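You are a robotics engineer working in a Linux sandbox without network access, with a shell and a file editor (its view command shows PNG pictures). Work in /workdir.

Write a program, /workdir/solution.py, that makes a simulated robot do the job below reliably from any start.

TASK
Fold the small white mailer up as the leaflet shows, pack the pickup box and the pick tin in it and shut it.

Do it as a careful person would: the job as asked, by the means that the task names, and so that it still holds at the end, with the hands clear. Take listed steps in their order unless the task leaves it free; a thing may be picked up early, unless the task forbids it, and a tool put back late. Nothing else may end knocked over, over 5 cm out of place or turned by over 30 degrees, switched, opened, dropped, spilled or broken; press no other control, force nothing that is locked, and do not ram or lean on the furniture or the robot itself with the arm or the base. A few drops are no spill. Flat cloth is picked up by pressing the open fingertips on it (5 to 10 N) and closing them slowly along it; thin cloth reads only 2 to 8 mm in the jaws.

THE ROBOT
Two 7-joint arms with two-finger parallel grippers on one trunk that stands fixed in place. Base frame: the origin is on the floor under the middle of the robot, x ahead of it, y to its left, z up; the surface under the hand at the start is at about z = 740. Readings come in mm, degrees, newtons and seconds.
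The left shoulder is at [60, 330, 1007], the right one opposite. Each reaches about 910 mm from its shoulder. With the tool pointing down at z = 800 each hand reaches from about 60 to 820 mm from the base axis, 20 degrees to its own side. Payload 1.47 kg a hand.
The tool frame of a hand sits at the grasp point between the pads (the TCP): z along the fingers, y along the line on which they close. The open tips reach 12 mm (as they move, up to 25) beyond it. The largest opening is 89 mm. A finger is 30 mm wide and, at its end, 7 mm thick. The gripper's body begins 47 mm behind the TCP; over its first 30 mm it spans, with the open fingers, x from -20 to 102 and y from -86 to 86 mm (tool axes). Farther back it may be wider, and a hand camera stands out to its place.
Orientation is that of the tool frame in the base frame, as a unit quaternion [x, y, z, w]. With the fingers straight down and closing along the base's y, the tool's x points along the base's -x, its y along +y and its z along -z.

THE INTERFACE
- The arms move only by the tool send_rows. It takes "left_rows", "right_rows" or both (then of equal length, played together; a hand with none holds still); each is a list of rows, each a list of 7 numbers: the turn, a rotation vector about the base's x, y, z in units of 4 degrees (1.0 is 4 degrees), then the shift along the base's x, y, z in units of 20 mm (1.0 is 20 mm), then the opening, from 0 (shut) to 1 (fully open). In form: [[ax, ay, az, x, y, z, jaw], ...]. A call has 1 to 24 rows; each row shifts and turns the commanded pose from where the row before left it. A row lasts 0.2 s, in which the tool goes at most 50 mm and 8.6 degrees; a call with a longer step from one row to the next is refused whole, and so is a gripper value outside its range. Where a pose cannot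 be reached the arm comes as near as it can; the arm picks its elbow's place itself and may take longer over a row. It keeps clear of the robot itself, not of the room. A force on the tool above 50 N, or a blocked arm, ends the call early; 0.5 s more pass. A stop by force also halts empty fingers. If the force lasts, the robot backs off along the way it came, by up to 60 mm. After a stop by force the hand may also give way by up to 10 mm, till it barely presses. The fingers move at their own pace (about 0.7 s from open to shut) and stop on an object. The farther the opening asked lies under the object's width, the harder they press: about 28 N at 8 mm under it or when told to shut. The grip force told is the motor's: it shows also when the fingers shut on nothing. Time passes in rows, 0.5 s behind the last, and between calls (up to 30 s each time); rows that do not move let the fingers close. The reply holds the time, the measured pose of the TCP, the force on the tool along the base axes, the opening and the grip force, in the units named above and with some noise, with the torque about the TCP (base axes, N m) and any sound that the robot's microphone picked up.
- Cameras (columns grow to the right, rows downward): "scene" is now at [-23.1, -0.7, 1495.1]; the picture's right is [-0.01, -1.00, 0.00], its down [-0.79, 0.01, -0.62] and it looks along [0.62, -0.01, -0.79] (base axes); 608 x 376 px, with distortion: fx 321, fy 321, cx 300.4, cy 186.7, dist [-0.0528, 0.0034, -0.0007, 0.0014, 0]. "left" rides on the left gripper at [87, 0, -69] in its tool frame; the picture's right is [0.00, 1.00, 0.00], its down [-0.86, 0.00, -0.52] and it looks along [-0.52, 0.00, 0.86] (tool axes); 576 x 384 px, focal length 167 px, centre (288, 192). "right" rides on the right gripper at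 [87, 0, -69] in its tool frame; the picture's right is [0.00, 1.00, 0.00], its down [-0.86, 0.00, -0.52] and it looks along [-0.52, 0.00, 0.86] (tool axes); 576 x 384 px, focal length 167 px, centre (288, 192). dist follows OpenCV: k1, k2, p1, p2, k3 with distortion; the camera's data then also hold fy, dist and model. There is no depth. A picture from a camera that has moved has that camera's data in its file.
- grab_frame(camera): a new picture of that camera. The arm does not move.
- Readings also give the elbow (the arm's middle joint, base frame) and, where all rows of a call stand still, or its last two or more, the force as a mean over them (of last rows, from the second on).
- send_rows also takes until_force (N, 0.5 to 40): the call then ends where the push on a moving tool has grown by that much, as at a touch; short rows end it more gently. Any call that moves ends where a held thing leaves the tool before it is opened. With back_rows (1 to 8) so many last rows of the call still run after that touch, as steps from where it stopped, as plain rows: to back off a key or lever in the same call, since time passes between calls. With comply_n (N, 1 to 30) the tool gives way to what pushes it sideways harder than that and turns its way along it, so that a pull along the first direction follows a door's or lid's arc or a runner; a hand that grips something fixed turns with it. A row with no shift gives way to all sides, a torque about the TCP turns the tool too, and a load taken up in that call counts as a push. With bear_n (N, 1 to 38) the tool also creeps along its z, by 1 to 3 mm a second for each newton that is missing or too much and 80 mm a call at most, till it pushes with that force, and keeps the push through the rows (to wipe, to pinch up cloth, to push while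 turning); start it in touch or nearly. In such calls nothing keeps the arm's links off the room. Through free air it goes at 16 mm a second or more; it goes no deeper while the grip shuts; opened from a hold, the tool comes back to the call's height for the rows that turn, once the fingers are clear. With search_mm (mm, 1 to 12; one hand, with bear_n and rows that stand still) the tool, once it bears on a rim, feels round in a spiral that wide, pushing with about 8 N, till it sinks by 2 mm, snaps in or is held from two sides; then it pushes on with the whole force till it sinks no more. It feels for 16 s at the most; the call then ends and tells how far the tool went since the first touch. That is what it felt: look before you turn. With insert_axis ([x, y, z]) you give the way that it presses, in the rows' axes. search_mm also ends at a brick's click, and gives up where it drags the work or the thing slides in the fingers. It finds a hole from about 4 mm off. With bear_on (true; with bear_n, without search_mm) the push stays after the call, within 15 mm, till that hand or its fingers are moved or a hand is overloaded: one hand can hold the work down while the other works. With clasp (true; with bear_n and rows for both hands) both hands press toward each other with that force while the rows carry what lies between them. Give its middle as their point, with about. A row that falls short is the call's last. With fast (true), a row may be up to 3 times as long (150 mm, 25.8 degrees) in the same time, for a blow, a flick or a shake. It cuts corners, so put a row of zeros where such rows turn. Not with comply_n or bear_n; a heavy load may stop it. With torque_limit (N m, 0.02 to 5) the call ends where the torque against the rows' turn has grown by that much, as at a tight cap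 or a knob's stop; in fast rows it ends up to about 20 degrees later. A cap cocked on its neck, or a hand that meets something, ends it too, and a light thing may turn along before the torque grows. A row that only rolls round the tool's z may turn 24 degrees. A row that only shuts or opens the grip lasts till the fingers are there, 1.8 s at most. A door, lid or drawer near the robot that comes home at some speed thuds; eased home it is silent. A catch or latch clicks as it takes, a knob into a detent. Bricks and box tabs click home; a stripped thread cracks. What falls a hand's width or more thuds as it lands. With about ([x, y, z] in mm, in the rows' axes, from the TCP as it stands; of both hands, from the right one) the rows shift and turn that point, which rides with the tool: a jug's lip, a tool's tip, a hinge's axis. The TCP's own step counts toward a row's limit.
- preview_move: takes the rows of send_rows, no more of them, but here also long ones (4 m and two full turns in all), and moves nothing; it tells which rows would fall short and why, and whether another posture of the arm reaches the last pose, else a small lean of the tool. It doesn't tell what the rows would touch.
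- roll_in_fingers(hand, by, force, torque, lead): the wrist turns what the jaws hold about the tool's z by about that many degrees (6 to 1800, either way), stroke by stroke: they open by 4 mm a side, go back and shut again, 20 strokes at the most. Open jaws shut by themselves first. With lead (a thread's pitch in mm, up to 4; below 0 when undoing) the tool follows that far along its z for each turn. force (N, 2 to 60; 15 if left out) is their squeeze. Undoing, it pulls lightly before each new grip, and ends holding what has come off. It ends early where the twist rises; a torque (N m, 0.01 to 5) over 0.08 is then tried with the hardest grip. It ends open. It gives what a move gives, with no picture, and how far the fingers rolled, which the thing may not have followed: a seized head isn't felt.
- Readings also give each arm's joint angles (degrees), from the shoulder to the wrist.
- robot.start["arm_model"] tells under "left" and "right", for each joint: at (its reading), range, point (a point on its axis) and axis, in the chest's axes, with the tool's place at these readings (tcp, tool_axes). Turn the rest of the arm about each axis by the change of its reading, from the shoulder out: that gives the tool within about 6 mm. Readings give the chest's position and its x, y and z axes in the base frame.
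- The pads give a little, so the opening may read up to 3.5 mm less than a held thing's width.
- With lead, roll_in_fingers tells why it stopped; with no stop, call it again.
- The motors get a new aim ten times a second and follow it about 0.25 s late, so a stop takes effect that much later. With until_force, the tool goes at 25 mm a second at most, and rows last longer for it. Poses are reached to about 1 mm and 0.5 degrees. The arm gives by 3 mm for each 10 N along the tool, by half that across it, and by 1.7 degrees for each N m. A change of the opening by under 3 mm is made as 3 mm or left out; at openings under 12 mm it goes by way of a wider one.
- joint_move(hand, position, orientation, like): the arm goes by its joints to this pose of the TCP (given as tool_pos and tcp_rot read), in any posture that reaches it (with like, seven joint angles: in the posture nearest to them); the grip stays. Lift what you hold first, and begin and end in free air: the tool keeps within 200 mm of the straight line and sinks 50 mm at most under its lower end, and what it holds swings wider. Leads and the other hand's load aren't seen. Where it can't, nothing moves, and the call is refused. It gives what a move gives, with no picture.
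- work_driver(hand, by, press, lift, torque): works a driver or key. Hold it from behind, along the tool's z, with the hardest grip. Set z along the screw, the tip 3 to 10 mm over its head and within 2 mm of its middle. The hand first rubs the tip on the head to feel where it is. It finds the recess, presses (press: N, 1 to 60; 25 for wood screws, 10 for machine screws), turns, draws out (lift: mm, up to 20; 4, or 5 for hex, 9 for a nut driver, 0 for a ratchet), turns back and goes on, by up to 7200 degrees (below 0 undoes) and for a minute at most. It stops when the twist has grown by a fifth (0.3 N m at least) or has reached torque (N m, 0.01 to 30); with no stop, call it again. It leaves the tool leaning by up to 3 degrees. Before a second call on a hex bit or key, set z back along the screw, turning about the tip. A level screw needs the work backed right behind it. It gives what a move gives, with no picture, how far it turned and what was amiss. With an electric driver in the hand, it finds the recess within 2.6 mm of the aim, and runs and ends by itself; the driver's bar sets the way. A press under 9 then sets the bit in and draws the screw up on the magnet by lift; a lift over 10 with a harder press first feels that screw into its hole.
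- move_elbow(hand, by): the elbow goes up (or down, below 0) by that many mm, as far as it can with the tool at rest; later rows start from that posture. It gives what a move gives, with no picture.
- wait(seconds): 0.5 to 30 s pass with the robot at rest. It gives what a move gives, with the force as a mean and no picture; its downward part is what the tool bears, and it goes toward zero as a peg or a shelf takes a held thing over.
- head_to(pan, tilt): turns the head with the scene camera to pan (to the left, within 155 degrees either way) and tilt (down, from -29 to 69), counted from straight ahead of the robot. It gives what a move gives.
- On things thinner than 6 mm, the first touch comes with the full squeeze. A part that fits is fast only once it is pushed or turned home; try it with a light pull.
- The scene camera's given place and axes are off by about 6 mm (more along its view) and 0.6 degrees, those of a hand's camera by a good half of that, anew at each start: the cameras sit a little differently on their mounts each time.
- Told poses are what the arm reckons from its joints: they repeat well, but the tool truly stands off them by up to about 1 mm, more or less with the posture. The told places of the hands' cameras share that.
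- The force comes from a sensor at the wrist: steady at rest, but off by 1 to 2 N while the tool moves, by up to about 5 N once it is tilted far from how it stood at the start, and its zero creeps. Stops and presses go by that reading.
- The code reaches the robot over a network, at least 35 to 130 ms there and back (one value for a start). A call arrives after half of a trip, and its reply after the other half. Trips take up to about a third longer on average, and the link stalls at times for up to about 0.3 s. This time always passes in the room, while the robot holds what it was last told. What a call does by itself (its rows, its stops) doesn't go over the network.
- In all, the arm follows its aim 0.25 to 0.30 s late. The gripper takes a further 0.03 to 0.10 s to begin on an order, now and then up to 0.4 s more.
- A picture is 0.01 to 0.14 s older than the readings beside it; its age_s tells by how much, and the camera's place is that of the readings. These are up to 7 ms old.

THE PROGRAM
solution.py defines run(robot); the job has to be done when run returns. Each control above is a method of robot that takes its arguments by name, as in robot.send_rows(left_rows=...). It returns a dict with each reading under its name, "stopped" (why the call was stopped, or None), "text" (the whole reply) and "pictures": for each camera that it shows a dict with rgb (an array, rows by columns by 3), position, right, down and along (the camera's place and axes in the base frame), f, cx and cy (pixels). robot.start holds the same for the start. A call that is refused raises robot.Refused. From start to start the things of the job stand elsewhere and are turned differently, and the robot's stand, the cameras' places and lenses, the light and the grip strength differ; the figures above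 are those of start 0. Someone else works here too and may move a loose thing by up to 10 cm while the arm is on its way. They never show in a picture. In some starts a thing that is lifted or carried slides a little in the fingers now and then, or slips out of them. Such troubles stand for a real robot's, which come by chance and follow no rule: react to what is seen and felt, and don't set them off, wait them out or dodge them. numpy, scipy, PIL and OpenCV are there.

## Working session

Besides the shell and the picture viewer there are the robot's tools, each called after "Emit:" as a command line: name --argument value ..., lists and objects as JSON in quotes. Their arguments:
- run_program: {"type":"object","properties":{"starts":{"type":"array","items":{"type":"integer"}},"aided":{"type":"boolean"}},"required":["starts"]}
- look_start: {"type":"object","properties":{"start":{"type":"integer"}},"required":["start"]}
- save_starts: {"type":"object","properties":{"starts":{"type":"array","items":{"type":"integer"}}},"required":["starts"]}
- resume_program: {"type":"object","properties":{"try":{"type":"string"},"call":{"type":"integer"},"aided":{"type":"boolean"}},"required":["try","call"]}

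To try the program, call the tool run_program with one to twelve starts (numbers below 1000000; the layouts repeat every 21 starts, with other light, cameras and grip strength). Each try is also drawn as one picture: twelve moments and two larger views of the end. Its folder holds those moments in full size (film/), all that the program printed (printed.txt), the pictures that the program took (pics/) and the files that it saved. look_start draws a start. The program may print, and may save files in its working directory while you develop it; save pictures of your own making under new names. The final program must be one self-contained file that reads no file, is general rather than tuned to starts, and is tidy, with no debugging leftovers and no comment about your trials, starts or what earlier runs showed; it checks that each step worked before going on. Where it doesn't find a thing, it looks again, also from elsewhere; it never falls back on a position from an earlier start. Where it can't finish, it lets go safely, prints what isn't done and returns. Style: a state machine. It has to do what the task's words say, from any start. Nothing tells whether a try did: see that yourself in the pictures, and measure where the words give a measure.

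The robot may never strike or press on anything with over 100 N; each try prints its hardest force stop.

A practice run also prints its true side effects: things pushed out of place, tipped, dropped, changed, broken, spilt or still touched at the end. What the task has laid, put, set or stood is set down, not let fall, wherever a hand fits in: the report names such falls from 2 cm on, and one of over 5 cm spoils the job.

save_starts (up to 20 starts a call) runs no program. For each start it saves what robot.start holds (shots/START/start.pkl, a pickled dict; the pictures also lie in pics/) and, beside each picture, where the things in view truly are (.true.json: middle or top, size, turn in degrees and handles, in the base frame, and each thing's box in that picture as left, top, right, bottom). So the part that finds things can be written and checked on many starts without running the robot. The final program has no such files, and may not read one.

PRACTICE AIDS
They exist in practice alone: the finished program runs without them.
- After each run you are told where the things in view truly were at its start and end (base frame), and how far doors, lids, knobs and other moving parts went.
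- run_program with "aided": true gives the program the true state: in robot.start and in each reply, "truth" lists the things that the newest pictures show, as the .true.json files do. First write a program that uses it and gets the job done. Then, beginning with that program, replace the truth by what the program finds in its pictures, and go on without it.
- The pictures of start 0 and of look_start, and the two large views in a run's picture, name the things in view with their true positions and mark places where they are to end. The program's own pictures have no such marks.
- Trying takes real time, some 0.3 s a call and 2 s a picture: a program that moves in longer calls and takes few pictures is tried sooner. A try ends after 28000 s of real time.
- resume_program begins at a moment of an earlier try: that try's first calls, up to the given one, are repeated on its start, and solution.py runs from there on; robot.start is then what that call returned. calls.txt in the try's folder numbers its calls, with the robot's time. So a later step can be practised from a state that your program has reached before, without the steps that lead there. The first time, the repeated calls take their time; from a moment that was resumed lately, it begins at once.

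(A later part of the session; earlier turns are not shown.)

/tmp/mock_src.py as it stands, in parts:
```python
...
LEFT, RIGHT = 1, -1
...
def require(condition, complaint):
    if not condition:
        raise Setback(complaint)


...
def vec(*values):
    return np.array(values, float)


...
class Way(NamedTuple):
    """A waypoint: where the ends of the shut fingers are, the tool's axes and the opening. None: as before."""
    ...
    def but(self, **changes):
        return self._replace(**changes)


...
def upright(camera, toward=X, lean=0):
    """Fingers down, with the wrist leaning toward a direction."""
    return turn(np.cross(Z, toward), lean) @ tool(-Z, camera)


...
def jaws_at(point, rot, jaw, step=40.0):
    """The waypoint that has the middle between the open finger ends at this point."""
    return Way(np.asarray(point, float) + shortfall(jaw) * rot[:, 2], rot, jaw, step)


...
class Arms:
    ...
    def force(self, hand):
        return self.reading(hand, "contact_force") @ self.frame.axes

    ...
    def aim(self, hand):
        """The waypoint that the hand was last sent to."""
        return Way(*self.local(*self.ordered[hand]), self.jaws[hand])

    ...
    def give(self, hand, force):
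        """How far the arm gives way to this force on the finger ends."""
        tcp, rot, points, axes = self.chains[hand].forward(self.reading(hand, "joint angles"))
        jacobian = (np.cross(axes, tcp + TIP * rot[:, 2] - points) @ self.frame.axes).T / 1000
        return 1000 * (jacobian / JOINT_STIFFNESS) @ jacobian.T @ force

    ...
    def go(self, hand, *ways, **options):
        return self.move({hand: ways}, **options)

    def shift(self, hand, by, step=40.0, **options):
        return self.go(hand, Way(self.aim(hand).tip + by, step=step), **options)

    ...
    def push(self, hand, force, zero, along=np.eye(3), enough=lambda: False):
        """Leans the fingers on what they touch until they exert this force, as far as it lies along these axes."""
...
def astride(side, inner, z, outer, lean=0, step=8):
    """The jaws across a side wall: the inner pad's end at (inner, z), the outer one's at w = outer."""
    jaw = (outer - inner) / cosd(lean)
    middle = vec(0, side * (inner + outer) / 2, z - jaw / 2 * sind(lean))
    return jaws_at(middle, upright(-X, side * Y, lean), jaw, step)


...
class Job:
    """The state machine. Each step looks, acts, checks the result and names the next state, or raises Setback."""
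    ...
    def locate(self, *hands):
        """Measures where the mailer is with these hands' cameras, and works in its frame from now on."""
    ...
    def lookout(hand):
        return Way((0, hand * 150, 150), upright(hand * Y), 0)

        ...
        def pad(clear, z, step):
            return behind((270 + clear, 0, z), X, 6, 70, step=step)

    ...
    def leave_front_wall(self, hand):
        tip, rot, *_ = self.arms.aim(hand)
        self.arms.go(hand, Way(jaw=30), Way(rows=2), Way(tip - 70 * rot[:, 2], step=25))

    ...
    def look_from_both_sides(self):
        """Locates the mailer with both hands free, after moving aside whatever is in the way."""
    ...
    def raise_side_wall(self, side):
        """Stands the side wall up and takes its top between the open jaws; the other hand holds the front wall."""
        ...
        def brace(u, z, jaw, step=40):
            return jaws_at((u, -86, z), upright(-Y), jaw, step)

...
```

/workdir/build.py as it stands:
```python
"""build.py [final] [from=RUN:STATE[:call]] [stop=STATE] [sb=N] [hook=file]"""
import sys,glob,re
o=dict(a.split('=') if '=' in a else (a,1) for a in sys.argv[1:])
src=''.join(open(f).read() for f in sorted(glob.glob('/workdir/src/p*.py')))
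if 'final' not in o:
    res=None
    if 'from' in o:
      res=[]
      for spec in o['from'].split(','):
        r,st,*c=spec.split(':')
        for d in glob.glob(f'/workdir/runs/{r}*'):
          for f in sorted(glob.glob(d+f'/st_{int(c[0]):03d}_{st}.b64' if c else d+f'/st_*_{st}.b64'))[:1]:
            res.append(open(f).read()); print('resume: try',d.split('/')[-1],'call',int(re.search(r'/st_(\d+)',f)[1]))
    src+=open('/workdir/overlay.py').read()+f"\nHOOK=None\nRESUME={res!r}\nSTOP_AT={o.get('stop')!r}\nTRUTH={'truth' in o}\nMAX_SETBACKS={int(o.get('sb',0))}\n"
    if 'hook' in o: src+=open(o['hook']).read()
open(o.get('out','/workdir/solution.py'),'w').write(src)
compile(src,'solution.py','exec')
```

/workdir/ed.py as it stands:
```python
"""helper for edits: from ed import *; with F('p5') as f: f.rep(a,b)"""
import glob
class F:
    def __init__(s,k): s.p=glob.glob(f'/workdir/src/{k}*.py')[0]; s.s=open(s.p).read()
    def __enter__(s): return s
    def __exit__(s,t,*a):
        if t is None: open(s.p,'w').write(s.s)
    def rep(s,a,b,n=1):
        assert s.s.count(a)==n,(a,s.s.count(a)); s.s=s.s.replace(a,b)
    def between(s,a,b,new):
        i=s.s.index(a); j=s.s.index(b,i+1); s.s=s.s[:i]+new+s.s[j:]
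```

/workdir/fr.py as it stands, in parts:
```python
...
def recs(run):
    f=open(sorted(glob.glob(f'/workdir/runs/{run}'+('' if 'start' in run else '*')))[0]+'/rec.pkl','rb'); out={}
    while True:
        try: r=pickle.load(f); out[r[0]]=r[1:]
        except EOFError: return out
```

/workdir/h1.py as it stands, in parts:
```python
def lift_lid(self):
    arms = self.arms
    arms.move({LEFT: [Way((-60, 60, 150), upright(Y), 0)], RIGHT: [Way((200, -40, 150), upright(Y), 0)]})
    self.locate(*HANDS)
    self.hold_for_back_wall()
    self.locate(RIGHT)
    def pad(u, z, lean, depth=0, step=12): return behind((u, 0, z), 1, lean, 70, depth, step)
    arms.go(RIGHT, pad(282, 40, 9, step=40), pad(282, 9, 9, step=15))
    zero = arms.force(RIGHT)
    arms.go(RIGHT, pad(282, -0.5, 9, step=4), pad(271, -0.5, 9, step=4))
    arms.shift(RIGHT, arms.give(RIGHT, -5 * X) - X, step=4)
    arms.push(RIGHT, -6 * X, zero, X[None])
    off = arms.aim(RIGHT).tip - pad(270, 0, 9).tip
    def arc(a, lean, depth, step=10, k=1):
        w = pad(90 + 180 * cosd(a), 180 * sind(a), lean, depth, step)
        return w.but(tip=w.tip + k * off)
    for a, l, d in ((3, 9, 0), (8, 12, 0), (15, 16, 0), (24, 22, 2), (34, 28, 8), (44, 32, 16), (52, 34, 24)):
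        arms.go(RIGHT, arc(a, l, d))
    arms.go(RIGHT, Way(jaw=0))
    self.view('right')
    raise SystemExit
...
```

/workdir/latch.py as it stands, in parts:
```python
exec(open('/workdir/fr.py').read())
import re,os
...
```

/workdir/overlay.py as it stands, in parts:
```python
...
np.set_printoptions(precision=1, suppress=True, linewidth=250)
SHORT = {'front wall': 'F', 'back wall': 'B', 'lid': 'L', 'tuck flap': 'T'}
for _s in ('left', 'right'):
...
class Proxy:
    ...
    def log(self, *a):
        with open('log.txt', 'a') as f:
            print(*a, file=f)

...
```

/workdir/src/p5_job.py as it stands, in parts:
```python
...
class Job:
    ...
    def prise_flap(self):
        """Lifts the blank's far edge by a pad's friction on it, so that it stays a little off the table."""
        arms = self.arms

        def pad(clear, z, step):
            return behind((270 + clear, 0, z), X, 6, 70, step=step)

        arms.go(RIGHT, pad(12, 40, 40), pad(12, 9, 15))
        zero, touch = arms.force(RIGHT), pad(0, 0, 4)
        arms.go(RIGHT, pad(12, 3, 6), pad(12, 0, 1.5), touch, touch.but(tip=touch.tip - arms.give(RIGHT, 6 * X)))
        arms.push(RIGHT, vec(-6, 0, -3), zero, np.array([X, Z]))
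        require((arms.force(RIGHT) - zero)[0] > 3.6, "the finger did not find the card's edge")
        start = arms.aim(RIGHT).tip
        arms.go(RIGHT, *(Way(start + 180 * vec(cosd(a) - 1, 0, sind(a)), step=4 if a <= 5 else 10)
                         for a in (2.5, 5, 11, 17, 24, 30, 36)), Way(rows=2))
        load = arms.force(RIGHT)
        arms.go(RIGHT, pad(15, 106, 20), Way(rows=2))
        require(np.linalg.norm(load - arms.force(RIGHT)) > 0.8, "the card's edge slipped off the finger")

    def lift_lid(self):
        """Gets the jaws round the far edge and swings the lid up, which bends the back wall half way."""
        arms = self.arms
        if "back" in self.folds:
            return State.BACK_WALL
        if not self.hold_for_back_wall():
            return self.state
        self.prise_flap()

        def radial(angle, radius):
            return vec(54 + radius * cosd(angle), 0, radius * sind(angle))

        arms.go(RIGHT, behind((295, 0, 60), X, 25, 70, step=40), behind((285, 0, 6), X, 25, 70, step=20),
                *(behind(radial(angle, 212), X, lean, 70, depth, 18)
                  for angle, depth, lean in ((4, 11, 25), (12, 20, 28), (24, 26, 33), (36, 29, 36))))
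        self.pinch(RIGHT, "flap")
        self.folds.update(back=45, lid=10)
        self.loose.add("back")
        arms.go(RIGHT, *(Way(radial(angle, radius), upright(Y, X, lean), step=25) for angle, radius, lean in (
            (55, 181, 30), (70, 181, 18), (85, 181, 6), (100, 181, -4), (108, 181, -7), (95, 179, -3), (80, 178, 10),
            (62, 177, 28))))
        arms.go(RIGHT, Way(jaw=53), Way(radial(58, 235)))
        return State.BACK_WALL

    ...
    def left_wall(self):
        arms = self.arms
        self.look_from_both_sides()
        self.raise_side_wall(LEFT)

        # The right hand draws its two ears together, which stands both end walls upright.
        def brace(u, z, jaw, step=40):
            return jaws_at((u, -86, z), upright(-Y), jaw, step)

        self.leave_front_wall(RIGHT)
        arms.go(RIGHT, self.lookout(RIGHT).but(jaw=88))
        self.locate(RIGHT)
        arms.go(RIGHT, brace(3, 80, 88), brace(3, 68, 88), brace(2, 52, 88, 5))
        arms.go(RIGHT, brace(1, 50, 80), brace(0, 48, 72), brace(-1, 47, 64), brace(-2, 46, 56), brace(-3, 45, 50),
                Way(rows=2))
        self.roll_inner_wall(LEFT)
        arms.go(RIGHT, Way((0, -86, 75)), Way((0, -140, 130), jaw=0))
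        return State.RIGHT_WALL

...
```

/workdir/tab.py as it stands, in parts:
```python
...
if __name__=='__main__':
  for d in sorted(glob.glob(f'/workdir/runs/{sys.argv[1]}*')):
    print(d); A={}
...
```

View /workdir/runs/061_start1/film.png

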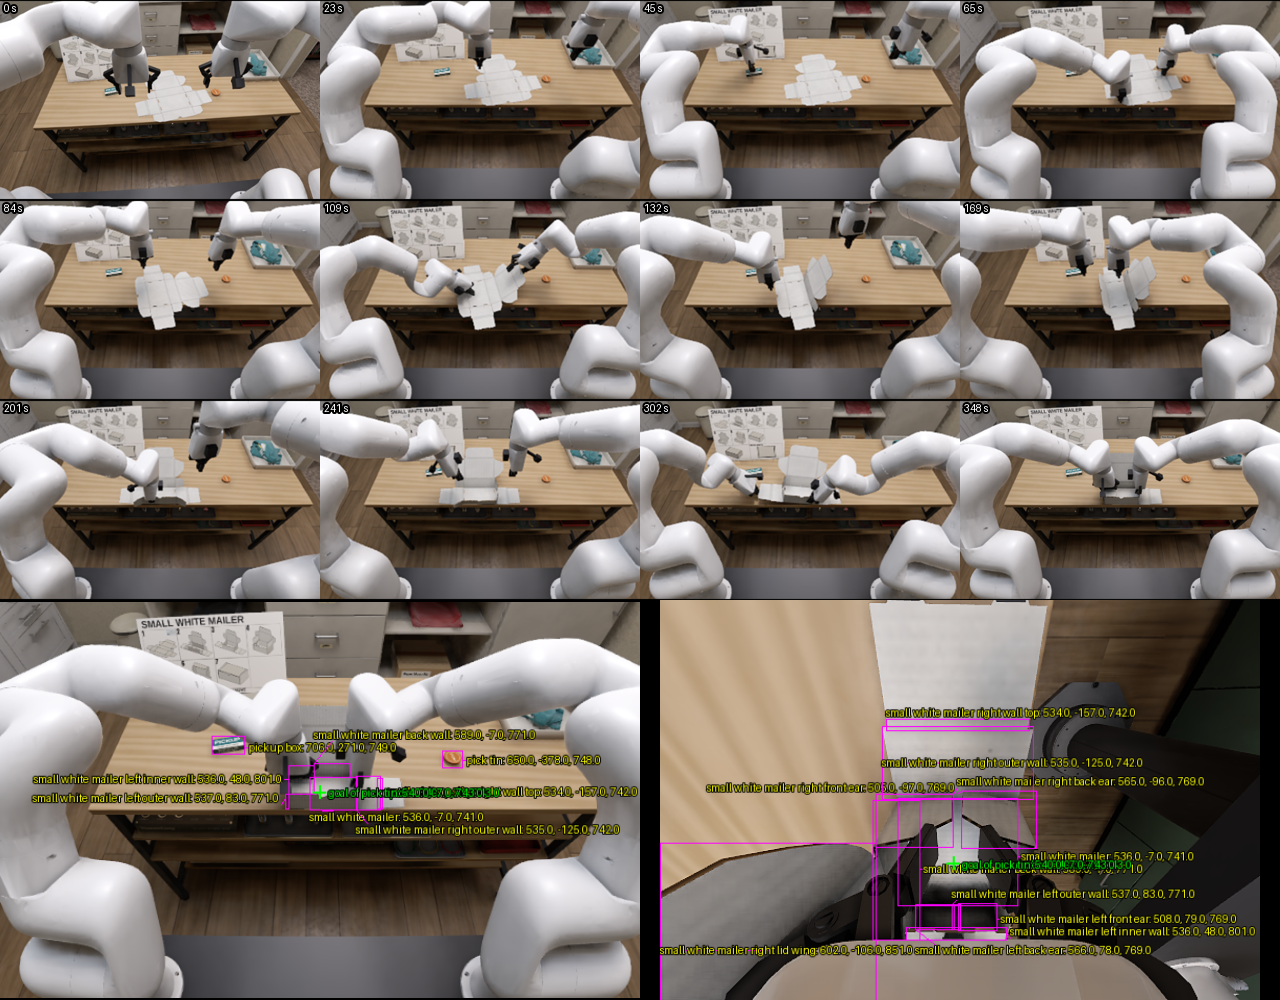

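```bash
cd /workdir && python3 - <<'E'
from ed import *
with F('p5') as f:
    f.rep("""brace(1, 50, 80), brace(0, 48, 72), brace(-1, 47, 64), brace(-2, 46, 56), brace(-3, 45, 50),""",
          """brace(1, 51, 80), brace(0, 50, 72), brace(-1, 49, 64), brace(-2, 48.5, 56), brace(-3, 48, 50),""")
    f.between("""        zero, touch = arms.force(RIGHT), pad(0, 0, 4)""","""        start = arms.aim(RIGHT).tip
""","""        zero = arms.force(RIGHT)
        arms.go(RIGHT, pad(9, 3, 6), pad(9, -1, 1.5))
        arms.push(RIGHT, -3 * Z, zero, np.array([Z]))
        arms.shift(RIGHT, -9 * X - arms.give(RIGHT, 4 * X), step=4)
        arms.push(RIGHT, vec(-5, 0, -3), zero, np.array([X, Z]))
        require((arms.force(RIGHT) - zero)[0] > 3.4, "the finger did not find the card's edge")
""")
E
cat > h4.py <<'E'
def _roll(self, side):
    arms, heard = self.arms, self.arms.clicks
    for station in ((45, 72, 98, 5), (43, 64, 94, 15), (55, 62, 90, 20), (63, 58, 90, 20), (63, 55, 90, 20), (63, 52, 90, 20), (63, 47, 90, 15),
                    (63, 40, 90, 10), (63, 32, 90, 5), (64, 24, 90), (66, 18, 90), (69, 14, 90), (72, 13, 90), (75, 12, 90), (77, 12, 90), (79, 12, 90)):
        arms.go(side, astride(side, *station))
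        if np.linalg.norm(arms.force(side)) > 22: raise SystemExit
    arms.go(side, astride(side, 80, 13, 90).but(jaw=7.5, rows=3))
    raise SystemExit
Job.roll_inner_wall = _roll
E
python3 build.py from=060_start1:LEFT_WALL hook=h4.py
```

```text
resume: try 060_start1 call 152
```

Emit:
resume_program --try "060_start1" --call 152 --aided true

```text
start 1: the program ran to its end; ended at 330 s after 27 calls; force stops 0; side effects: pk box right front ear is still touched; pk box right back ear is still touched; pk box left side is still touched; pk box left inner is still touched; pk box right dust is still touched; picture: runs/062_start1/film.png
truly, at the start (base frame, mm): small white mailer middle [601.0, -127.0, 741.0], turned -80.0 degrees; pickup box middle [706.0, 223.0, 749.0], turned -77.0 degrees; small white mailer inside top [605.0, -126.0, 743.0], turned -80.0 degrees; pick tin middle [650.0, -378.0, 748.0], turned 11.0 degrees; small white mailer left front ear middle [501.0, -34.0, 741.0], turned to -0.0 degrees (shut 90.0, open 0.0); small white mailer right front ear middle [539.0, -248.0, 741.0], turned to -0.0 degrees (shut 90.0, open 0.0); small white mailer front wall middle [519.0, -141.0, 741.0], turned to 0.0 degrees (shut 90.0, open 0.0); small white mailer left inner wall middle [569.0, 54.0, 741.0], turned to 0.0 degrees (shut 90.0, open 0.0); small white mailer left wall top middle [575.0, 22.0, 741.0], turned to 0.0 degrees (shut 90.0, open 0.0); small white mailer left outer wall middle [581.0, -11.0, 741.0], turned to -0.0 degrees (shut 90.0, open 0.0); small white mailer right outer wall middle [622.0, -243.0, 741.0], turned to -0.0 degrees (shut 90.0, open 0.0); small white mailer right wall top middle [627.0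, -275.0, 741.0], turned to 0.0 degrees (shut 90.0, open 0.0); small white mailer right inner wall middle [633.0, -307.0, 741.0], turned to 0.0 degrees (shut 90.0, open 0.0); small white mailer left back ear middle [663.0, -6.0, 741.0], turned to 0.0 degrees (shut 90.0, open 0.0)
truly, at the end (base frame, mm): small white mailer middle [536.0, -4.0, 741.0], turned -90.0 degrees; pickup box middle [706.0, 271.0, 749.0], turned -78.0 degrees; small white mailer inside top [540.0, -4.0, 743.0], turned -90.0 degrees; pick tin middle [650.0, -378.0, 748.0], turned 11.0 degrees; small white mailer left wall top middle [537.0, 82.0, 802.0], turned to 70.7 degrees (shut 90.0, open 0.0); small white mailer left inner wall middle [537.0, 49.0, 801.0], turned to 22.2 degrees (shut 90.0, open 0.0); small white mailer left outer wall middle [537.0, 85.0, 771.0], turned to 89.8 degrees (shut 90.0, open 0.0); small white mailer right front ear middle [506.0, -93.0, 769.0], turned to 78.8 degrees (shut 90.0, open 0.0); small white mailer right back ear middle [565.0, -92.0, 769.0], turned to 81.8 degrees (shut 90.0, open 0.0); small white mailer left back ear middle [566.0, 81.0, 769.0], turned to 89.5 degrees (shut 90.0, open 0.0); small white mailer left front ear middle [508.0, 82.0, 769.0], turned to 89.6 degrees (shut 90.0, open 0.0); small white mailer left lid wing middle [605.0, 95.0, 851.0], turned to 0.1 degrees (shut 90.0, open 0.0); small white mailer right lid wing middle [604.0, -103.0, 851.0], turned to -0.5 degrees (shut 90.0, open 0.0); small white mailer right outer wall middle [535.0, -122.0, 742.0], turned to 0.1 degrees (shut 90.0, open 0.0); small white mailer right wall top middle [535.0, -154.0, 742.0], turned to 0.3 degrees (shut 90.0, open 0.0); small white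 mailer front wall middle [483.0, -3.0, 771.0], turned to 92.6 degrees (shut 90.0, open 0.0)
truly, parts that move: small white mailer left front ear turns from 90 (shut) to 0 (open) degrees: -0 at the start, -0 to 90.1 on the way, 89.6 at the end; small white mailer right front ear turns from 90 (shut) to 0 (open) degrees: -0 at the start, -0 to 78.8 on the way, 78.8 at the end; small white mailer front wall turns from 90 (shut) to 0 (open) degrees: 0 at the start, 0 to 92.6 on the way, 92.6 at the end; small white mailer left inner wall turns from 90 (shut) to 0 (open) degrees: 0 at the start, 0 to 22.4 on the way, 22.2 at the end; small white mailer left wall top turns from 90 (shut) to 0 (open) degrees: 0 at the start, 0 to 70.7 on the way, 70.7 at the end; small white mailer left outer wall turns from 90 (shut) to 0 (open) degrees: -0 at the start, -0 to 90.4 on the way, 89.8 at the end; small white mailer right outer wall turns from 90 (shut) to 0 (open) degrees: -0 at the start, -0 to 8.5 on the way, 0.1 at the end; small white mailer right wall top turns from 90 (shut) to 0 (open) degrees: 0 at the start, 0 to 0.3 on the way, 0.3 at the end
end t 329.8 calls 179 rbe=81 ro=0 T=-0 L=-21 B=82 F=93 lbe=90 rfe=79 lfe=90 lo=90 li=22 lt=71
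```

```bash
cd /workdir; grep "^1[789][0-9] " runs/062_start1/log.txt | cut -c1-220
```

```text
170 317.3 locate:1695>locate:941 right # 
171 320.3 left_wall:1411  |R 4.5,-84.1,43.5 F-0.4,0.6,7.7 w87.7 # li=10 lt=54 lbe=90 B=82
172 322.4 left_wall:1412  |R -0.3,-83.1,53.7 F-3.1,-1.5,13.9 w51.1 # rbe=81 L=-21
173 323.7 left_wall:1414  |L 1.1,72.4,68.2 F1.0,0.8,1.8 w53.3 |r -0.2,-83.1,53.7 F-2.9,-1.4,14.0 w51.4 # li=12 lt=65
174 324.7 left_wall:1414  |L 1.3,68.4,55.8 F0.6,0.8,2.3 w53.6 |r -0.1,-83.0,53.7 F-3.0,-1.7,13.9 w51.4 # lt=67 li=22 F=93
175 325.6 left_wall:1414  |L 1.3,72.7,56.9 F0.8,-0.2,2.9 w36.6 |r -0.1,-82.8,53.8 F-2.8,-0.9,13.8 w51.1 # M@536,-4,741,0,0 lt=71 lo=90
176 327.1 left_wall:1414  |L 1.1,75.4,57.6 F-1.7,-0.3,9.4 w30.7 |r -0.2,-82.7,53.8 F-1.8,0.2,12.7 w51.1 # li=22
177 328.0 left_wall:1414  |L 1.2,75.4,57.6 F-4.4,1.1,15.3 w30.7 |r -0.2,-82.7,53.8 F-1.6,0.2,12.3 w51.1 # 
178 328.9 left_wall:1414  |L 1.3,75.3,57.4 F-6.2,2.0,19.3 w30.7 |r -0.2,-82.7,53.8 F-1.3,0.3,12.3 w51.1 # 
179 329.8 left_wall:1414  |L 1.7,74.9,58.2 F-11.2,5.8,29.4 w31.1 |r -0.3,-82.9,53.8 F-0.8,0.4,11.7 w51.1 # 
```

```bash
cd /workdir && cat > h4.py <<'E'
def _left(self):
    arms = self.arms
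    self.look_from_both_sides()
    self.raise_side_wall(LEFT)
    def brace(u, z, jaw, step=40):
        return jaws_at((u, -88, z), upright(-Y), jaw, step)
    self.leave_front_wall(RIGHT)
    arms.go(RIGHT, self.lookout(RIGHT).but(jaw=88))
    self.locate(RIGHT)
    arms.go(RIGHT, brace(3, 80, 88), brace(3, 68, 88), brace(3, 49, 88, 5))
    for st in ((2, 48, 80), (1, 46.5, 72), (0, 45, 64), (-1, 44, 56), (-1, 45, 60), (-1, 46, 64)):
        arms.go(RIGHT, brace(*st), Way(rows=1))
    side = LEFT
    for station in ((45, 72, 98, 5), (43, 64, 94, 15), (55, 62, 90, 20), (63, 58, 90, 20), (63, 55, 90, 20), (63, 52, 90, 20), (63, 47, 90, 15),
                    (63, 40, 90, 10), (63, 32, 90, 5), (64, 24, 90), (66, 18, 90), (69, 14, 90), (72, 13, 90), (75, 12, 90), (77, 12, 90), (79, 12, 90)):
        arms.go(side, astride(side, *station))
        if np.linalg.norm(arms.force(side)) > 22: raise SystemExit
    arms.go(side, astride(side, 80, 13, 90).but(jaw=7.5, rows=3))
    raise SystemExit
Job.left_wall = _left
E
python3 build.py from=060_start1:LEFT_WALL hook=h4.py
cat > an.py <<'E'
"""an.py RUN a b keys: log lines with exact angles"""
exec(open('/workdir/fr.py').read())
import re
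S={'F':'front wall','B':'back wall','L':'lid','T':'tuck flap'}
for s in ('left','right'):
    for n,k in (('front ear','fe'),('back ear','be'),('lid wing','w'),('outer wall','o'),('wall top','t'),('inner wall','i')): S[s[0]+k]=f'{s} {n}'
R=recs(sys.argv[1]); d=sorted(glob.glob(f'/workdir/runs/{sys.argv[1]}'+('' if 'start' in sys.argv[1] else '*')))[0]
for l in open(d+'/log.txt'):
    m=re.match(r'(\d+) [\d.]+ \S+ (.*?)#',l)
    if not m or not int(sys.argv[2])<=int(m[1])<=int(sys.argv[3]): continue
    r=R[int(m[1])][2]; T={t['name'].replace('small white mailer ',''):t.get('now') for t in r.get('truth') or []}
    print(m[1],m[2].strip(),'#',' '.join(f'{k}={T.get(S[k])}' for k in sys.argv[4:]),'g%.0f/%.0f'%(r.get('left_grip_force',0),r.get('right_grip_force',0)),'CLICK'*('click' in r['text']))
E
```

```text
resume: try 060_start1 call 152
```

Emit:
resume_program --try "060_start1" --call 152 --aided true

```text
start 1: the program ran to its end; ended at 349 s after 42 calls; force stops 0; side effects: pk box right front ear is still touched; pk box right back ear is still touched; pk box left side is still touched; pk box left inner is still touched; picture: runs/063_start1/film.png
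truly, at the start (base frame, mm): small white mailer middle [601.0, -127.0, 741.0], turned -80.0 degrees; pickup box middle [706.0, 223.0, 749.0], turned -77.0 degrees; small white mailer inside top [605.0, -126.0, 743.0], turned -80.0 degrees; pick tin middle [650.0, -378.0, 748.0], turned 11.0 degrees; small white mailer left front ear middle [501.0, -34.0, 741.0], turned to -0.0 degrees (shut 90.0, open 0.0); small white mailer right front ear middle [539.0, -248.0, 741.0], turned to -0.0 degrees (shut 90.0, open 0.0); small white mailer front wall middle [519.0, -141.0, 741.0], turned to 0.0 degrees (shut 90.0, open 0.0); small white mailer left inner wall middle [569.0, 54.0, 741.0], turned to 0.0 degrees (shut 90.0, open 0.0); small white mailer left wall top middle [575.0, 22.0, 741.0], turned to 0.0 degrees (shut 90.0, open 0.0); small white mailer left outer wall middle [581.0, -11.0, 741.0], turned to -0.0 degrees (shut 90.0, open 0.0); small white mailer right outer wall middle [622.0, -243.0, 741.0], turned to -0.0 degrees (shut 90.0, open 0.0); small white mailer right wall top middle [627.0, -275.0, 741.0], turned to 0.0 degrees (shut 90.0, open 0.0); small white mailer right inner wall middle [633.0, -307.0, 741.0], turned to 0.0 degrees (shut 90.0, open 0.0); small white mailer left back ear middle [663.0, -6.0, 741.0], turned to 0.0 degrees (shut 90.0, open 0.0)
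truly, at the end (base frame, mm): small white mailer middle [537.0, -3.0, 741.0], turned -90.0 degrees; pickup box middle [706.0, 271.0, 749.0], turned -78.0 degrees; small white mailer inside top [541.0, -3.0, 743.0], turned -90.0 degrees; pick tin middle [650.0, -378.0, 748.0], turned 11.0 degrees; small white mailer left inner wall middle [537.0, 71.0, 773.0], turned to 78.8 degrees (shut 90.0, open 0.0); small white mailer left outer wall middle [537.0, 86.0, 771.0], turned to 88.9 degrees (shut 90.0, open 0.0); small white mailer left wall top middle [537.0, 83.0, 801.0], turned to 86.4 degrees (shut 90.0, open 0.0); small white mailer left back ear middle [568.0, 82.0, 770.0], turned to 89.4 degrees (shut 90.0, open 0.0); small white mailer left front ear middle [506.0, 82.0, 770.0], turned to 89.4 degrees (shut 90.0, open 0.0); small white mailer right back ear middle [568.0, -93.0, 770.0], turned to 79.7 degrees (shut 90.0, open 0.0); small white mailer right front ear middle [505.0, -94.0, 770.0], turned to 76.9 degrees (shut 90.0, open 0.0); small white mailer right outer wall middle [536.0, -121.0, 742.0], turned to 0.1 degrees (shut 90.0, open 0.0); small white mailer right lid wing middle [610.0, -102.0, 850.0], turned to -0.9 degrees (shut 90.0, open 0.0); small white mailer right wall top middle [536.0, -154.0, 742.0], turned to 0.1 degrees (shut 90.0, open 0.0); small white mailer back wall middle [591.0, -3.0, 771.0], turned to 88.3 degrees (shut 90.0, open 0.0); small white mailer front wall middle [482.0, -3.0, 771.0], turned to 89.5 degrees (shut 90.0, open 0.0)
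truly, parts that move: small white mailer left front ear turns from 90 (shut) to 0 (open) degrees: -0 at the start, -0 to 90.1 on the way, 89.4 at the end; small white mailer right front ear turns from 90 (shut) to 0 (open) degrees: -0 at the start, -0 to 80 on the way, 76.9 at the end; small white mailer front wall turns from 90 (shut) to 0 (open) degrees: 0 at the start, 0 to 92.6 on the way, 89.5 at the end; small white mailer left inner wall turns from 90 (shut) to 0 (open) degrees: 0 at the start, 0 to 78.8 on the way, 78.8 at the end; small white mailer left wall top turns from 90 (shut) to 0 (open) degrees: 0 at the start, 0 to 99.6 on the way, 86.4 at the end; small white mailer left outer wall turns from 90 (shut) to 0 (open) degrees: -0 at the start, -0 to 90.5 on the way, 88.9 at the end; small white mailer right outer wall turns from 90 (shut) to 0 (open) degrees: -0 at the start, -0 to 8.6 on the way, 0.1 at the end; small white mailer right wall top turns from 90 (shut) to 0 (open) degrees: 0 at the start, 0 to 0.1 on the way, 0.1 at the end
end t 349.1 calls 194 rbe=80 ro=0 T=-0 L=-18 B=88 F=90 lbe=90 rfe=77 lfe=90 lo=89 li=79 lt=86 rw=-1
```

```bash
cd /workdir; python3 an.py 063 167 200 F B lo lt li rfe rbe
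```

```text
167 |L 2.2,78.1,79.9 F0.4,1.1,1.2 w50.3 |r -52.8,-40.8,22.4 F-0.7,0.9,4.5 w3.0 # F=89.7 B=66.1 lo=90.4 lt=50.1 li=11.7 rfe=78.5 rbe=79.4 g0/22 
168 |R -54.4,-65.2,85.4 F-0.7,0.6,-0.1 w30.0 # F=89.3 B=66.1 lo=90.4 lt=52.8 li=10.7 rfe=78.3 rbe=79.3 g0/0 
170 right # F=87.6 B=66.1 lo=90.4 lt=53.2 li=10.4 rfe=78.3 rbe=79.3 g0/0 
```

```bash
cd /workdir && sed -i "s/(\\\\d+) \[\\\\d.\]+ \\\\S+ (.\*?)#/(\\\\d+) [\\\\d.]+ \\\\S* (.*?)#/" an.py && grep -n "re.match" an.py; python3 an.py 063 167 200 F B lo lt li
```

```text
9:    m=re.match(r'(\d+) [\d.]+ \S* (.*?)#',l)
167 |L 2.2,78.1,79.9 F0.4,1.1,1.2 w50.3 |r -52.8,-40.8,22.4 F-0.7,0.9,4.5 w3.0 # F=89.7 B=66.1 lo=90.4 lt=50.1 li=11.7 g0/22 
168 |R -54.4,-65.2,85.4 F-0.7,0.6,-0.1 w30.0 # F=89.3 B=66.1 lo=90.4 lt=52.8 li=10.7 g0/0 
169 |R -0.3,-149.6,149.9 F-1.0,0.3,-0.1 w88.4 # F=87.8 B=66.1 lo=90.4 lt=53.1 li=10.4 g0/0 
170 right # F=87.6 B=66.1 lo=90.4 lt=53.2 li=10.4 g0/0 
171 |R 4.4,-86.2,41.8 F-3.2,-1.0,9.7 w89.5 # F=None B=79.4 lo=90.4 lt=53.5 li=9.7 g0/5 
172 |R 3.7,-85.7,43.6 F-2.1,1.0,8.1 w82.1 # F=None B=83.0 lo=90.4 lt=53.7 li=9.6 g0/3 
173 |R 2.1,-85.1,45.0 F-3.7,0.0,10.1 w73.3 # F=92.6 B=None lo=90.4 lt=53.8 li=9.4 g0/4 
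174 |R 1.8,-86.6,43.7 F-0.2,0.8,6.7 w66.2 # F=None B=88.1 lo=90.4 lt=53.9 li=9.3 g0/1 
175 |R 0.8,-86.5,44.7 F-1.0,0.3,7.1 w58.1 # F=91.9 B=None lo=90.4 lt=54.0 li=9.3 g0/1 
176 |R 0.5,-86.6,44.3 F-0.5,0.6,6.3 w62.2 # F=90.1 B=None lo=90.4 lt=54.0 li=9.2 g0/0 
177 |R 0.8,-87.2,43.7 F-0.8,-0.1,5.8 w65.9 # F=None B=87.4 lo=90.4 lt=54.1 li=9.1 g0/0 
178 |L 2.3,73.0,67.3 F-0.5,0.7,1.1 w53.3 |r 0.8,-87.2,43.7 F-0.7,-0.1,5.9 w65.9 # F=None B=None lo=90.4 lt=69.5 li=9.6 g0/1 
179 |L 2.1,68.5,54.8 F-0.1,-0.7,1.3 w53.3 |r 0.9,-87.2,43.7 F-0.7,-0.3,5.8 w65.9 # F=None B=87.4 lo=90.3 lt=78.7 li=10.0 g1/0 
180 |L 2.7,73.4,56.2 F0.5,-1.0,2.4 w35.5 |r 0.7,-87.2,43.5 F-0.8,-0.4,5.5 w66.2 # F=None B=87.9 lo=88.8 lt=84.0 li=8.4 g1/1 
181 |L 2.8,77.2,54.6 F0.3,0.1,2.2 w29.2 |r 0.7,-87.2,43.4 F-1.0,-0.2,5.8 w65.9 # F=None B=88.1 lo=90.3 lt=90.3 li=7.8 g0/1 
182 |L 2.6,77.6,51.4 F1.6,-0.4,2.4 w29.6 |r 0.8,-87.2,43.4 F-0.6,-0.1,5.3 w65.9 # F=None B=88.1 lo=90.3 lt=97.6 li=7.8 g1/0 
183 |L 2.8,77.9,48.8 F-0.1,0.4,4.1 w29.6 |r 0.7,-87.2,43.4 F-0.4,-0.1,5.2 w65.9 # F=89.5 B=None lo=90.4 lt=99.5 li=12.3 g1/0 
184 |L 3.0,75.9,45.9 F1.8,-2.7,3.3 w27.8 |r 0.7,-87.2,43.4 F-0.5,0.2,5.2 w65.9 # F=None B=88.1 lo=90.4 lt=99.6 li=22.5 g2/0 
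185 |L 2.7,76.2,39.1 F0.7,-1.3,3.2 w27.4 |r 0.7,-87.2,43.4 F-0.5,0.3,5.0 w65.9 # F=None B=88.1 lo=90.4 lt=99.6 li=37.7 g1/1 
186 |L 2.4,77.1,32.0 F-0.1,-1.8,2.4 w27.4 |r 0.7,-87.2,43.3 F-0.4,0.0,5.2 w65.9 # F=None B=88.2 lo=90.3 lt=99.5 li=49.4 g1/1 
187 |L 2.1,77.9,24.5 F-0.6,-1.6,0.9 w27.4 |r 0.7,-87.2,43.4 F-0.6,-0.1,5.1 w65.9 # F=89.5 B=88.2 lo=90.2 lt=99.1 li=57.4 g1/0 
188 |L 2.8,77.5,19.9 F0.2,-2.5,3.2 w24.8 |r 0.7,-87.0,43.4 F-0.5,0.2,5.3 w65.9 # F=89.6 B=88.2 lo=89.9 lt=98.8 li=60.1 g1/0 
189 |L 2.6,78.3,19.9 F-2.2,-1.6,10.3 w23.7 |r 0.6,-87.0,43.4 F-0.3,0.3,5.1 w65.9 # F=89.6 B=88.3 lo=89.0 lt=98.1 li=62.3 g8/0 
190 |L 2.6,78.6,19.9 F-3.2,-1.6,12.1 w22.9 |r 0.6,-87.1,43.4 F-0.2,0.2,5.0 w65.9 # F=89.5 B=88.3 lo=89.0 lt=94.9 li=66.7 g14/0 
191 |L 2.9,79.3,20.1 F-4.1,-3.2,13.0 w21.5 |r 0.5,-87.1,43.4 F-0.4,0.2,5.1 w65.9 # F=89.5 B=88.3 lo=88.9 lt=90.4 li=73.0 g22/1 
192 |L 2.9,79.3,20.1 F-3.7,-4.0,13.2 w21.5 |r 0.5,-87.1,43.4 F-0.4,0.3,5.1 w65.9 # F=89.5 B=88.3 lo=88.9 lt=90.0 li=73.6 g21/1 
193 |L 3.0,79.6,20.1 F-2.8,-5.6,12.4 w21.1 |r 0.5,-87.1,43.4 F-0.2,0.3,5.0 w65.9 # F=89.5 B=88.3 lo=88.9 lt=89.0 li=75.1 g20/0 
194 |L 3.1,80.0,20.4 F-2.5,-5.7,10.5 w20.4 |r 0.6,-87.1,43.4 F-0.2,0.3,5.1 w65.9 # F=89.5 B=88.3 lo=88.9 lt=86.5 li=78.8 g23/0 
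```

```bash
cd /workdir && cat > h4.py <<'E'
def _left(self):
    arms = self.arms
    self.look_from_both_sides()
    self.raise_side_wall(LEFT)
    def brace(u, z, jaw, step=40):
        return jaws_at((u, -88, z), upright(-Y), jaw, step)
    self.leave_front_wall(RIGHT)
    arms.go(RIGHT, self.lookout(RIGHT).but(jaw=88))
    self.locate(RIGHT)
    arms.go(RIGHT, brace(3, 80, 88), brace(3, 68, 88), brace(3, 49, 88, 5))
    arms.go(RIGHT, *(brace(*st) for st in ((2, 48, 80), (1, 46.5, 72), (0, 45, 64), (-1, 44, 56), (-1, 44, 56), (-1, 44, 56))))
    arms.go(RIGHT, brace(-1, 45.5, 62).but(rows=2))
    side = LEFT
    for station in ((45, 72, 98, 5), (43, 64, 94, 15), (50, 58, 90, 20), (52, 44, 90, 15), (50, 30, 90, 10), (51, 18, 90, 3), (54, 11, 90),
                    (62, 13, 90), (70, 15, 90), (74, 17, 90), (77, 17, 90), (80, 17, 90), (76, 15, 90), (70, 15, 90)):
        arms.go(side, astride(side, *station))
        if np.linalg.norm(arms.force(side)) > 22: raise SystemExit
    raise SystemExit
Job.left_wall = _left
E
python3 build.py from=060_start1:LEFT_WALL hook=h4.py
```

```text
resume: try 060_start1 call 152
```

Emit:
resume_program --try "060_start1" --call 152 --aided true

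```text
start 1: the program ran to its end; ended at 345 s after 35 calls; force stops 0; side effects: pk box right front ear is still touched; pk box right back ear is still touched; pk box left side is still touched; picture: runs/064_start1/film.png
truly, at the start (base frame, mm): small white mailer middle [601.0, -127.0, 741.0], turned -80.0 degrees; pickup box middle [706.0, 223.0, 749.0], turned -77.0 degrees; small white mailer inside top [605.0, -126.0, 743.0], turned -80.0 degrees; pick tin middle [650.0, -378.0, 748.0], turned 11.0 degrees; small white mailer left front ear middle [501.0, -34.0, 741.0], turned to -0.0 degrees (shut 90.0, open 0.0); small white mailer right front ear middle [539.0, -248.0, 741.0], turned to -0.0 degrees (shut 90.0, open 0.0); small white mailer front wall middle [519.0, -141.0, 741.0], turned to 0.0 degrees (shut 90.0, open 0.0); small white mailer left inner wall middle [569.0, 54.0, 741.0], turned to 0.0 degrees (shut 90.0, open 0.0); small white mailer left wall top middle [575.0, 22.0, 741.0], turned to 0.0 degrees (shut 90.0, open 0.0); small white mailer left outer wall middle [581.0, -11.0, 741.0], turned to -0.0 degrees (shut 90.0, open 0.0); small white mailer right outer wall middle [622.0, -243.0, 741.0], turned to -0.0 degrees (shut 90.0, open 0.0); small white mailer right wall top middle [627.0, -275.0, 741.0], turned to 0.0 degrees (shut 90.0, open 0.0); small white mailer right inner wall middle [633.0, -307.0, 741.0], turned to 0.0 degrees (shut 90.0, open 0.0); small white mailer left back ear middle [663.0, -6.0, 741.0], turned to 0.0 degrees (shut 90.0, open 0.0)
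truly, at the end (base frame, mm): small white mailer middle [536.0, -4.0, 742.0], turned -91.0 degrees; pickup box middle [706.0, 271.0, 749.0], turned -78.0 degrees; small white mailer inside top [540.0, -4.0, 744.0], turned -91.0 degrees; pick tin middle [650.0, -378.0, 748.0], turned 11.0 degrees; small white mailer left inner wall middle [537.0, 78.0, 774.0], turned to 100.1 degrees (shut 90.0, open 0.0); small white mailer left outer wall middle [537.0, 85.0, 772.0], turned to 89.6 degrees (shut 90.0, open 0.0); small white mailer left wall top middle [537.0, 81.0, 802.0], turned to 79.1 degrees (shut 90.0, open 0.0); small white mailer left back ear middle [568.0, 81.0, 771.0], turned to 89.5 degrees (shut 90.0, open 0.0); small white mailer left front ear middle [507.0, 82.0, 771.0], turned to 89.5 degrees (shut 90.0, open 0.0); small white mailer right back ear middle [567.0, -95.0, 770.0], turned to 75.8 degrees (shut 90.0, open 0.0); small white mailer right front ear middle [504.0, -95.0, 770.0], turned to 74.0 degrees (shut 90.0, open 0.0); small white mailer right outer wall middle [535.0, -122.0, 742.0], turned to 1.0 degrees (shut 90.0, open 0.0); small white mailer right lid wing middle [609.0, -104.0, 850.0], turned to -0.7 degrees (shut 90.0, open 0.0); small white mailer right wall top middle [534.0, -154.0, 742.0], turned to 0.3 degrees (shut 90.0, open 0.0); small white mailer back wall middle [591.0, -4.0, 772.0], turned to 88.5 degrees (shut 90.0, open 0.0); small white mailer front wall middle [482.0, -3.0, 771.0], turned to 90.2 degrees (shut 90.0, open 0.0)
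truly, parts that move: small white mailer left front ear turns from 90 (shut) to 0 (open) degrees: -0 at the start, -0 to 90.1 on the way, 89.5 at the end; small white mailer right front ear turns from 90 (shut) to 0 (open) degrees: -0 at the start, -0 to 79.9 on the way, 74 at the end; small white mailer front wall turns from 90 (shut) to 0 (open) degrees: 0 at the start, 0 to 90.3 on the way, 90.2 at the end; small white mailer left inner wall turns from 90 (shut) to 0 (open) degrees: 0 at the start, 0 to 109.9 on the way, 100.1 at the end; small white mailer left wall top turns from 90 (shut) to 0 (open) degrees: 0 at the start, 0 to 99.6 on the way, 79.1 at the end; small white mailer left outer wall turns from 90 (shut) to 0 (open) degrees: -0 at the start, -0 to 90.5 on the way, 89.6 at the end; small white mailer right outer wall turns from 90 (shut) to 0 (open) degrees: -0 at the start, -0 to 8.9 on the way, 1 at the end; small white mailer right wall top turns from 90 (shut) to 0 (open) degrees: 0 at the start, 0 to 0.3 on the way, 0.3 at the end
end t 345.1 calls 187 rbe=76 ro=1 T=-0 L=-18 B=88 F=90 lbe=90 rfe=74 lfe=90 li=100 lt=79 lo=90
```

```bash
cd /workdir; python3 an.py 064 170 200 F B lo lt li
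```

```text
170 right # F=89.3 B=66.1 lo=90.4 lt=52.1 li=10.5 g0/0 
171 |R 4.2,-85.7,41.0 F-3.1,-0.5,9.6 w89.5 # F=None B=80.0 lo=90.2 lt=52.9 li=9.8 g0/5 
172 |R 1.5,-85.6,44.3 F-0.2,0.6,6.8 w58.1 # F=None B=90.3 lo=90.3 lt=53.2 li=9.4 g0/0 
173 |R 1.2,-85.7,44.1 F-0.5,0.6,5.4 w64.0 # F=None B=87.9 lo=90.3 lt=53.2 li=9.3 g0/1 
174 |L 2.5,72.3,67.6 F-0.0,1.0,1.1 w53.3 |r 1.1,-85.8,44.0 F-0.5,0.5,5.3 w64.0 # F=None B=None lo=90.4 lt=68.9 li=9.9 g0/1 
175 |L 2.6,67.8,55.7 F0.8,-0.6,1.4 w53.3 |r 1.2,-85.9,43.9 F-0.5,-0.0,5.2 w64.0 # F=None B=88.1 lo=90.3 lt=78.2 li=9.6 g0/0 
176 |L 3.0,69.7,50.4 F0.1,-0.7,1.4 w42.9 |r 1.2,-86.0,43.8 F-0.5,-0.0,5.1 w64.0 # F=None B=88.2 lo=89.3 lt=88.3 li=8.7 g1/1 
177 |L 3.0,70.9,40.1 F0.9,0.7,3.0 w38.1 |r 1.2,-86.0,43.8 F-0.6,0.1,5.2 w64.0 # F=None B=88.3 lo=90.4 lt=99.6 li=17.5 g1/0 
178 |L 2.0,70.4,26.2 F-0.3,-1.1,1.7 w41.4 |r 1.1,-86.0,43.8 F-0.4,0.2,5.2 w64.0 # F=89.8 B=88.3 lo=90.3 lt=99.4 li=34.1 g1/0 
179 |L 2.2,70.7,16.8 F0.9,-0.4,0.8 w38.9 |r 1.1,-86.0,43.8 F-0.6,0.4,5.2 w64.0 # F=89.8 B=88.3 lo=90.3 lt=99.0 li=45.2 g0/0 
180 |L 2.3,72.3,11.8 F-0.2,0.4,2.5 w35.5 |r 1.1,-86.1,43.8 F-0.7,-0.0,5.2 w64.0 # F=89.8 B=88.3 lo=90.2 lt=99.2 li=52.1 g2/1 
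181 |L 2.3,76.1,12.5 F0.7,-0.2,-1.2 w27.4 |r 1.4,-86.6,43.7 F-0.6,-0.5,5.0 w64.0 # F=89.9 B=88.4 lo=89.2 lt=98.2 li=61.8 g3/0 
182 |L 1.9,79.6,15.5 F0.4,-2.7,-0.7 w21.8 |r 1.0,-85.9,43.8 F-0.6,0.7,4.9 w64.0 # F=90.2 B=88.5 lo=88.9 lt=84.8 li=81.0 g6/0 
183 |L 2.7,81.9,17.3 F0.4,-0.5,-0.7 w18.1 |r 1.1,-86.5,43.6 F-0.5,-0.2,5.1 w64.0 # F=90.3 B=88.5 lo=89.1 lt=76.5 li=93.6 g5/1 
184 |L 2.5,83.3,17.5 F0.5,-2.5,-0.3 w16.3 |r 1.0,-86.2,43.6 F-0.5,0.3,5.1 w64.0 # F=90.3 B=88.5 lo=89.3 lt=73.7 li=98.4 g10/0 
185 |L 2.4,86.5,17.0 F0.4,1.4,-1.6 w9.6 |r 1.0,-86.4,43.6 F-0.7,-0.1,5.0 w64.0 # F=90.3 B=88.5 lo=90.0 lt=70.1 li=109.9 g9/0 
186 |L 2.6,84.1,15.1 F0.4,1.8,-0.4 w14.4 |r 0.9,-86.0,43.6 F-0.6,0.6,5.0 w64.0 # F=90.2 B=88.5 lo=89.6 lt=78.8 li=100.4 g1/0 
187 |L 2.2,81.0,15.3 F0.1,1.3,-0.6 w20.4 |r 0.9,-86.0,43.6 F-0.5,0.5,5.1 w64.0 # F=90.2 B=88.5 lo=89.6 lt=79.1 li=100.1 g1/0 
```

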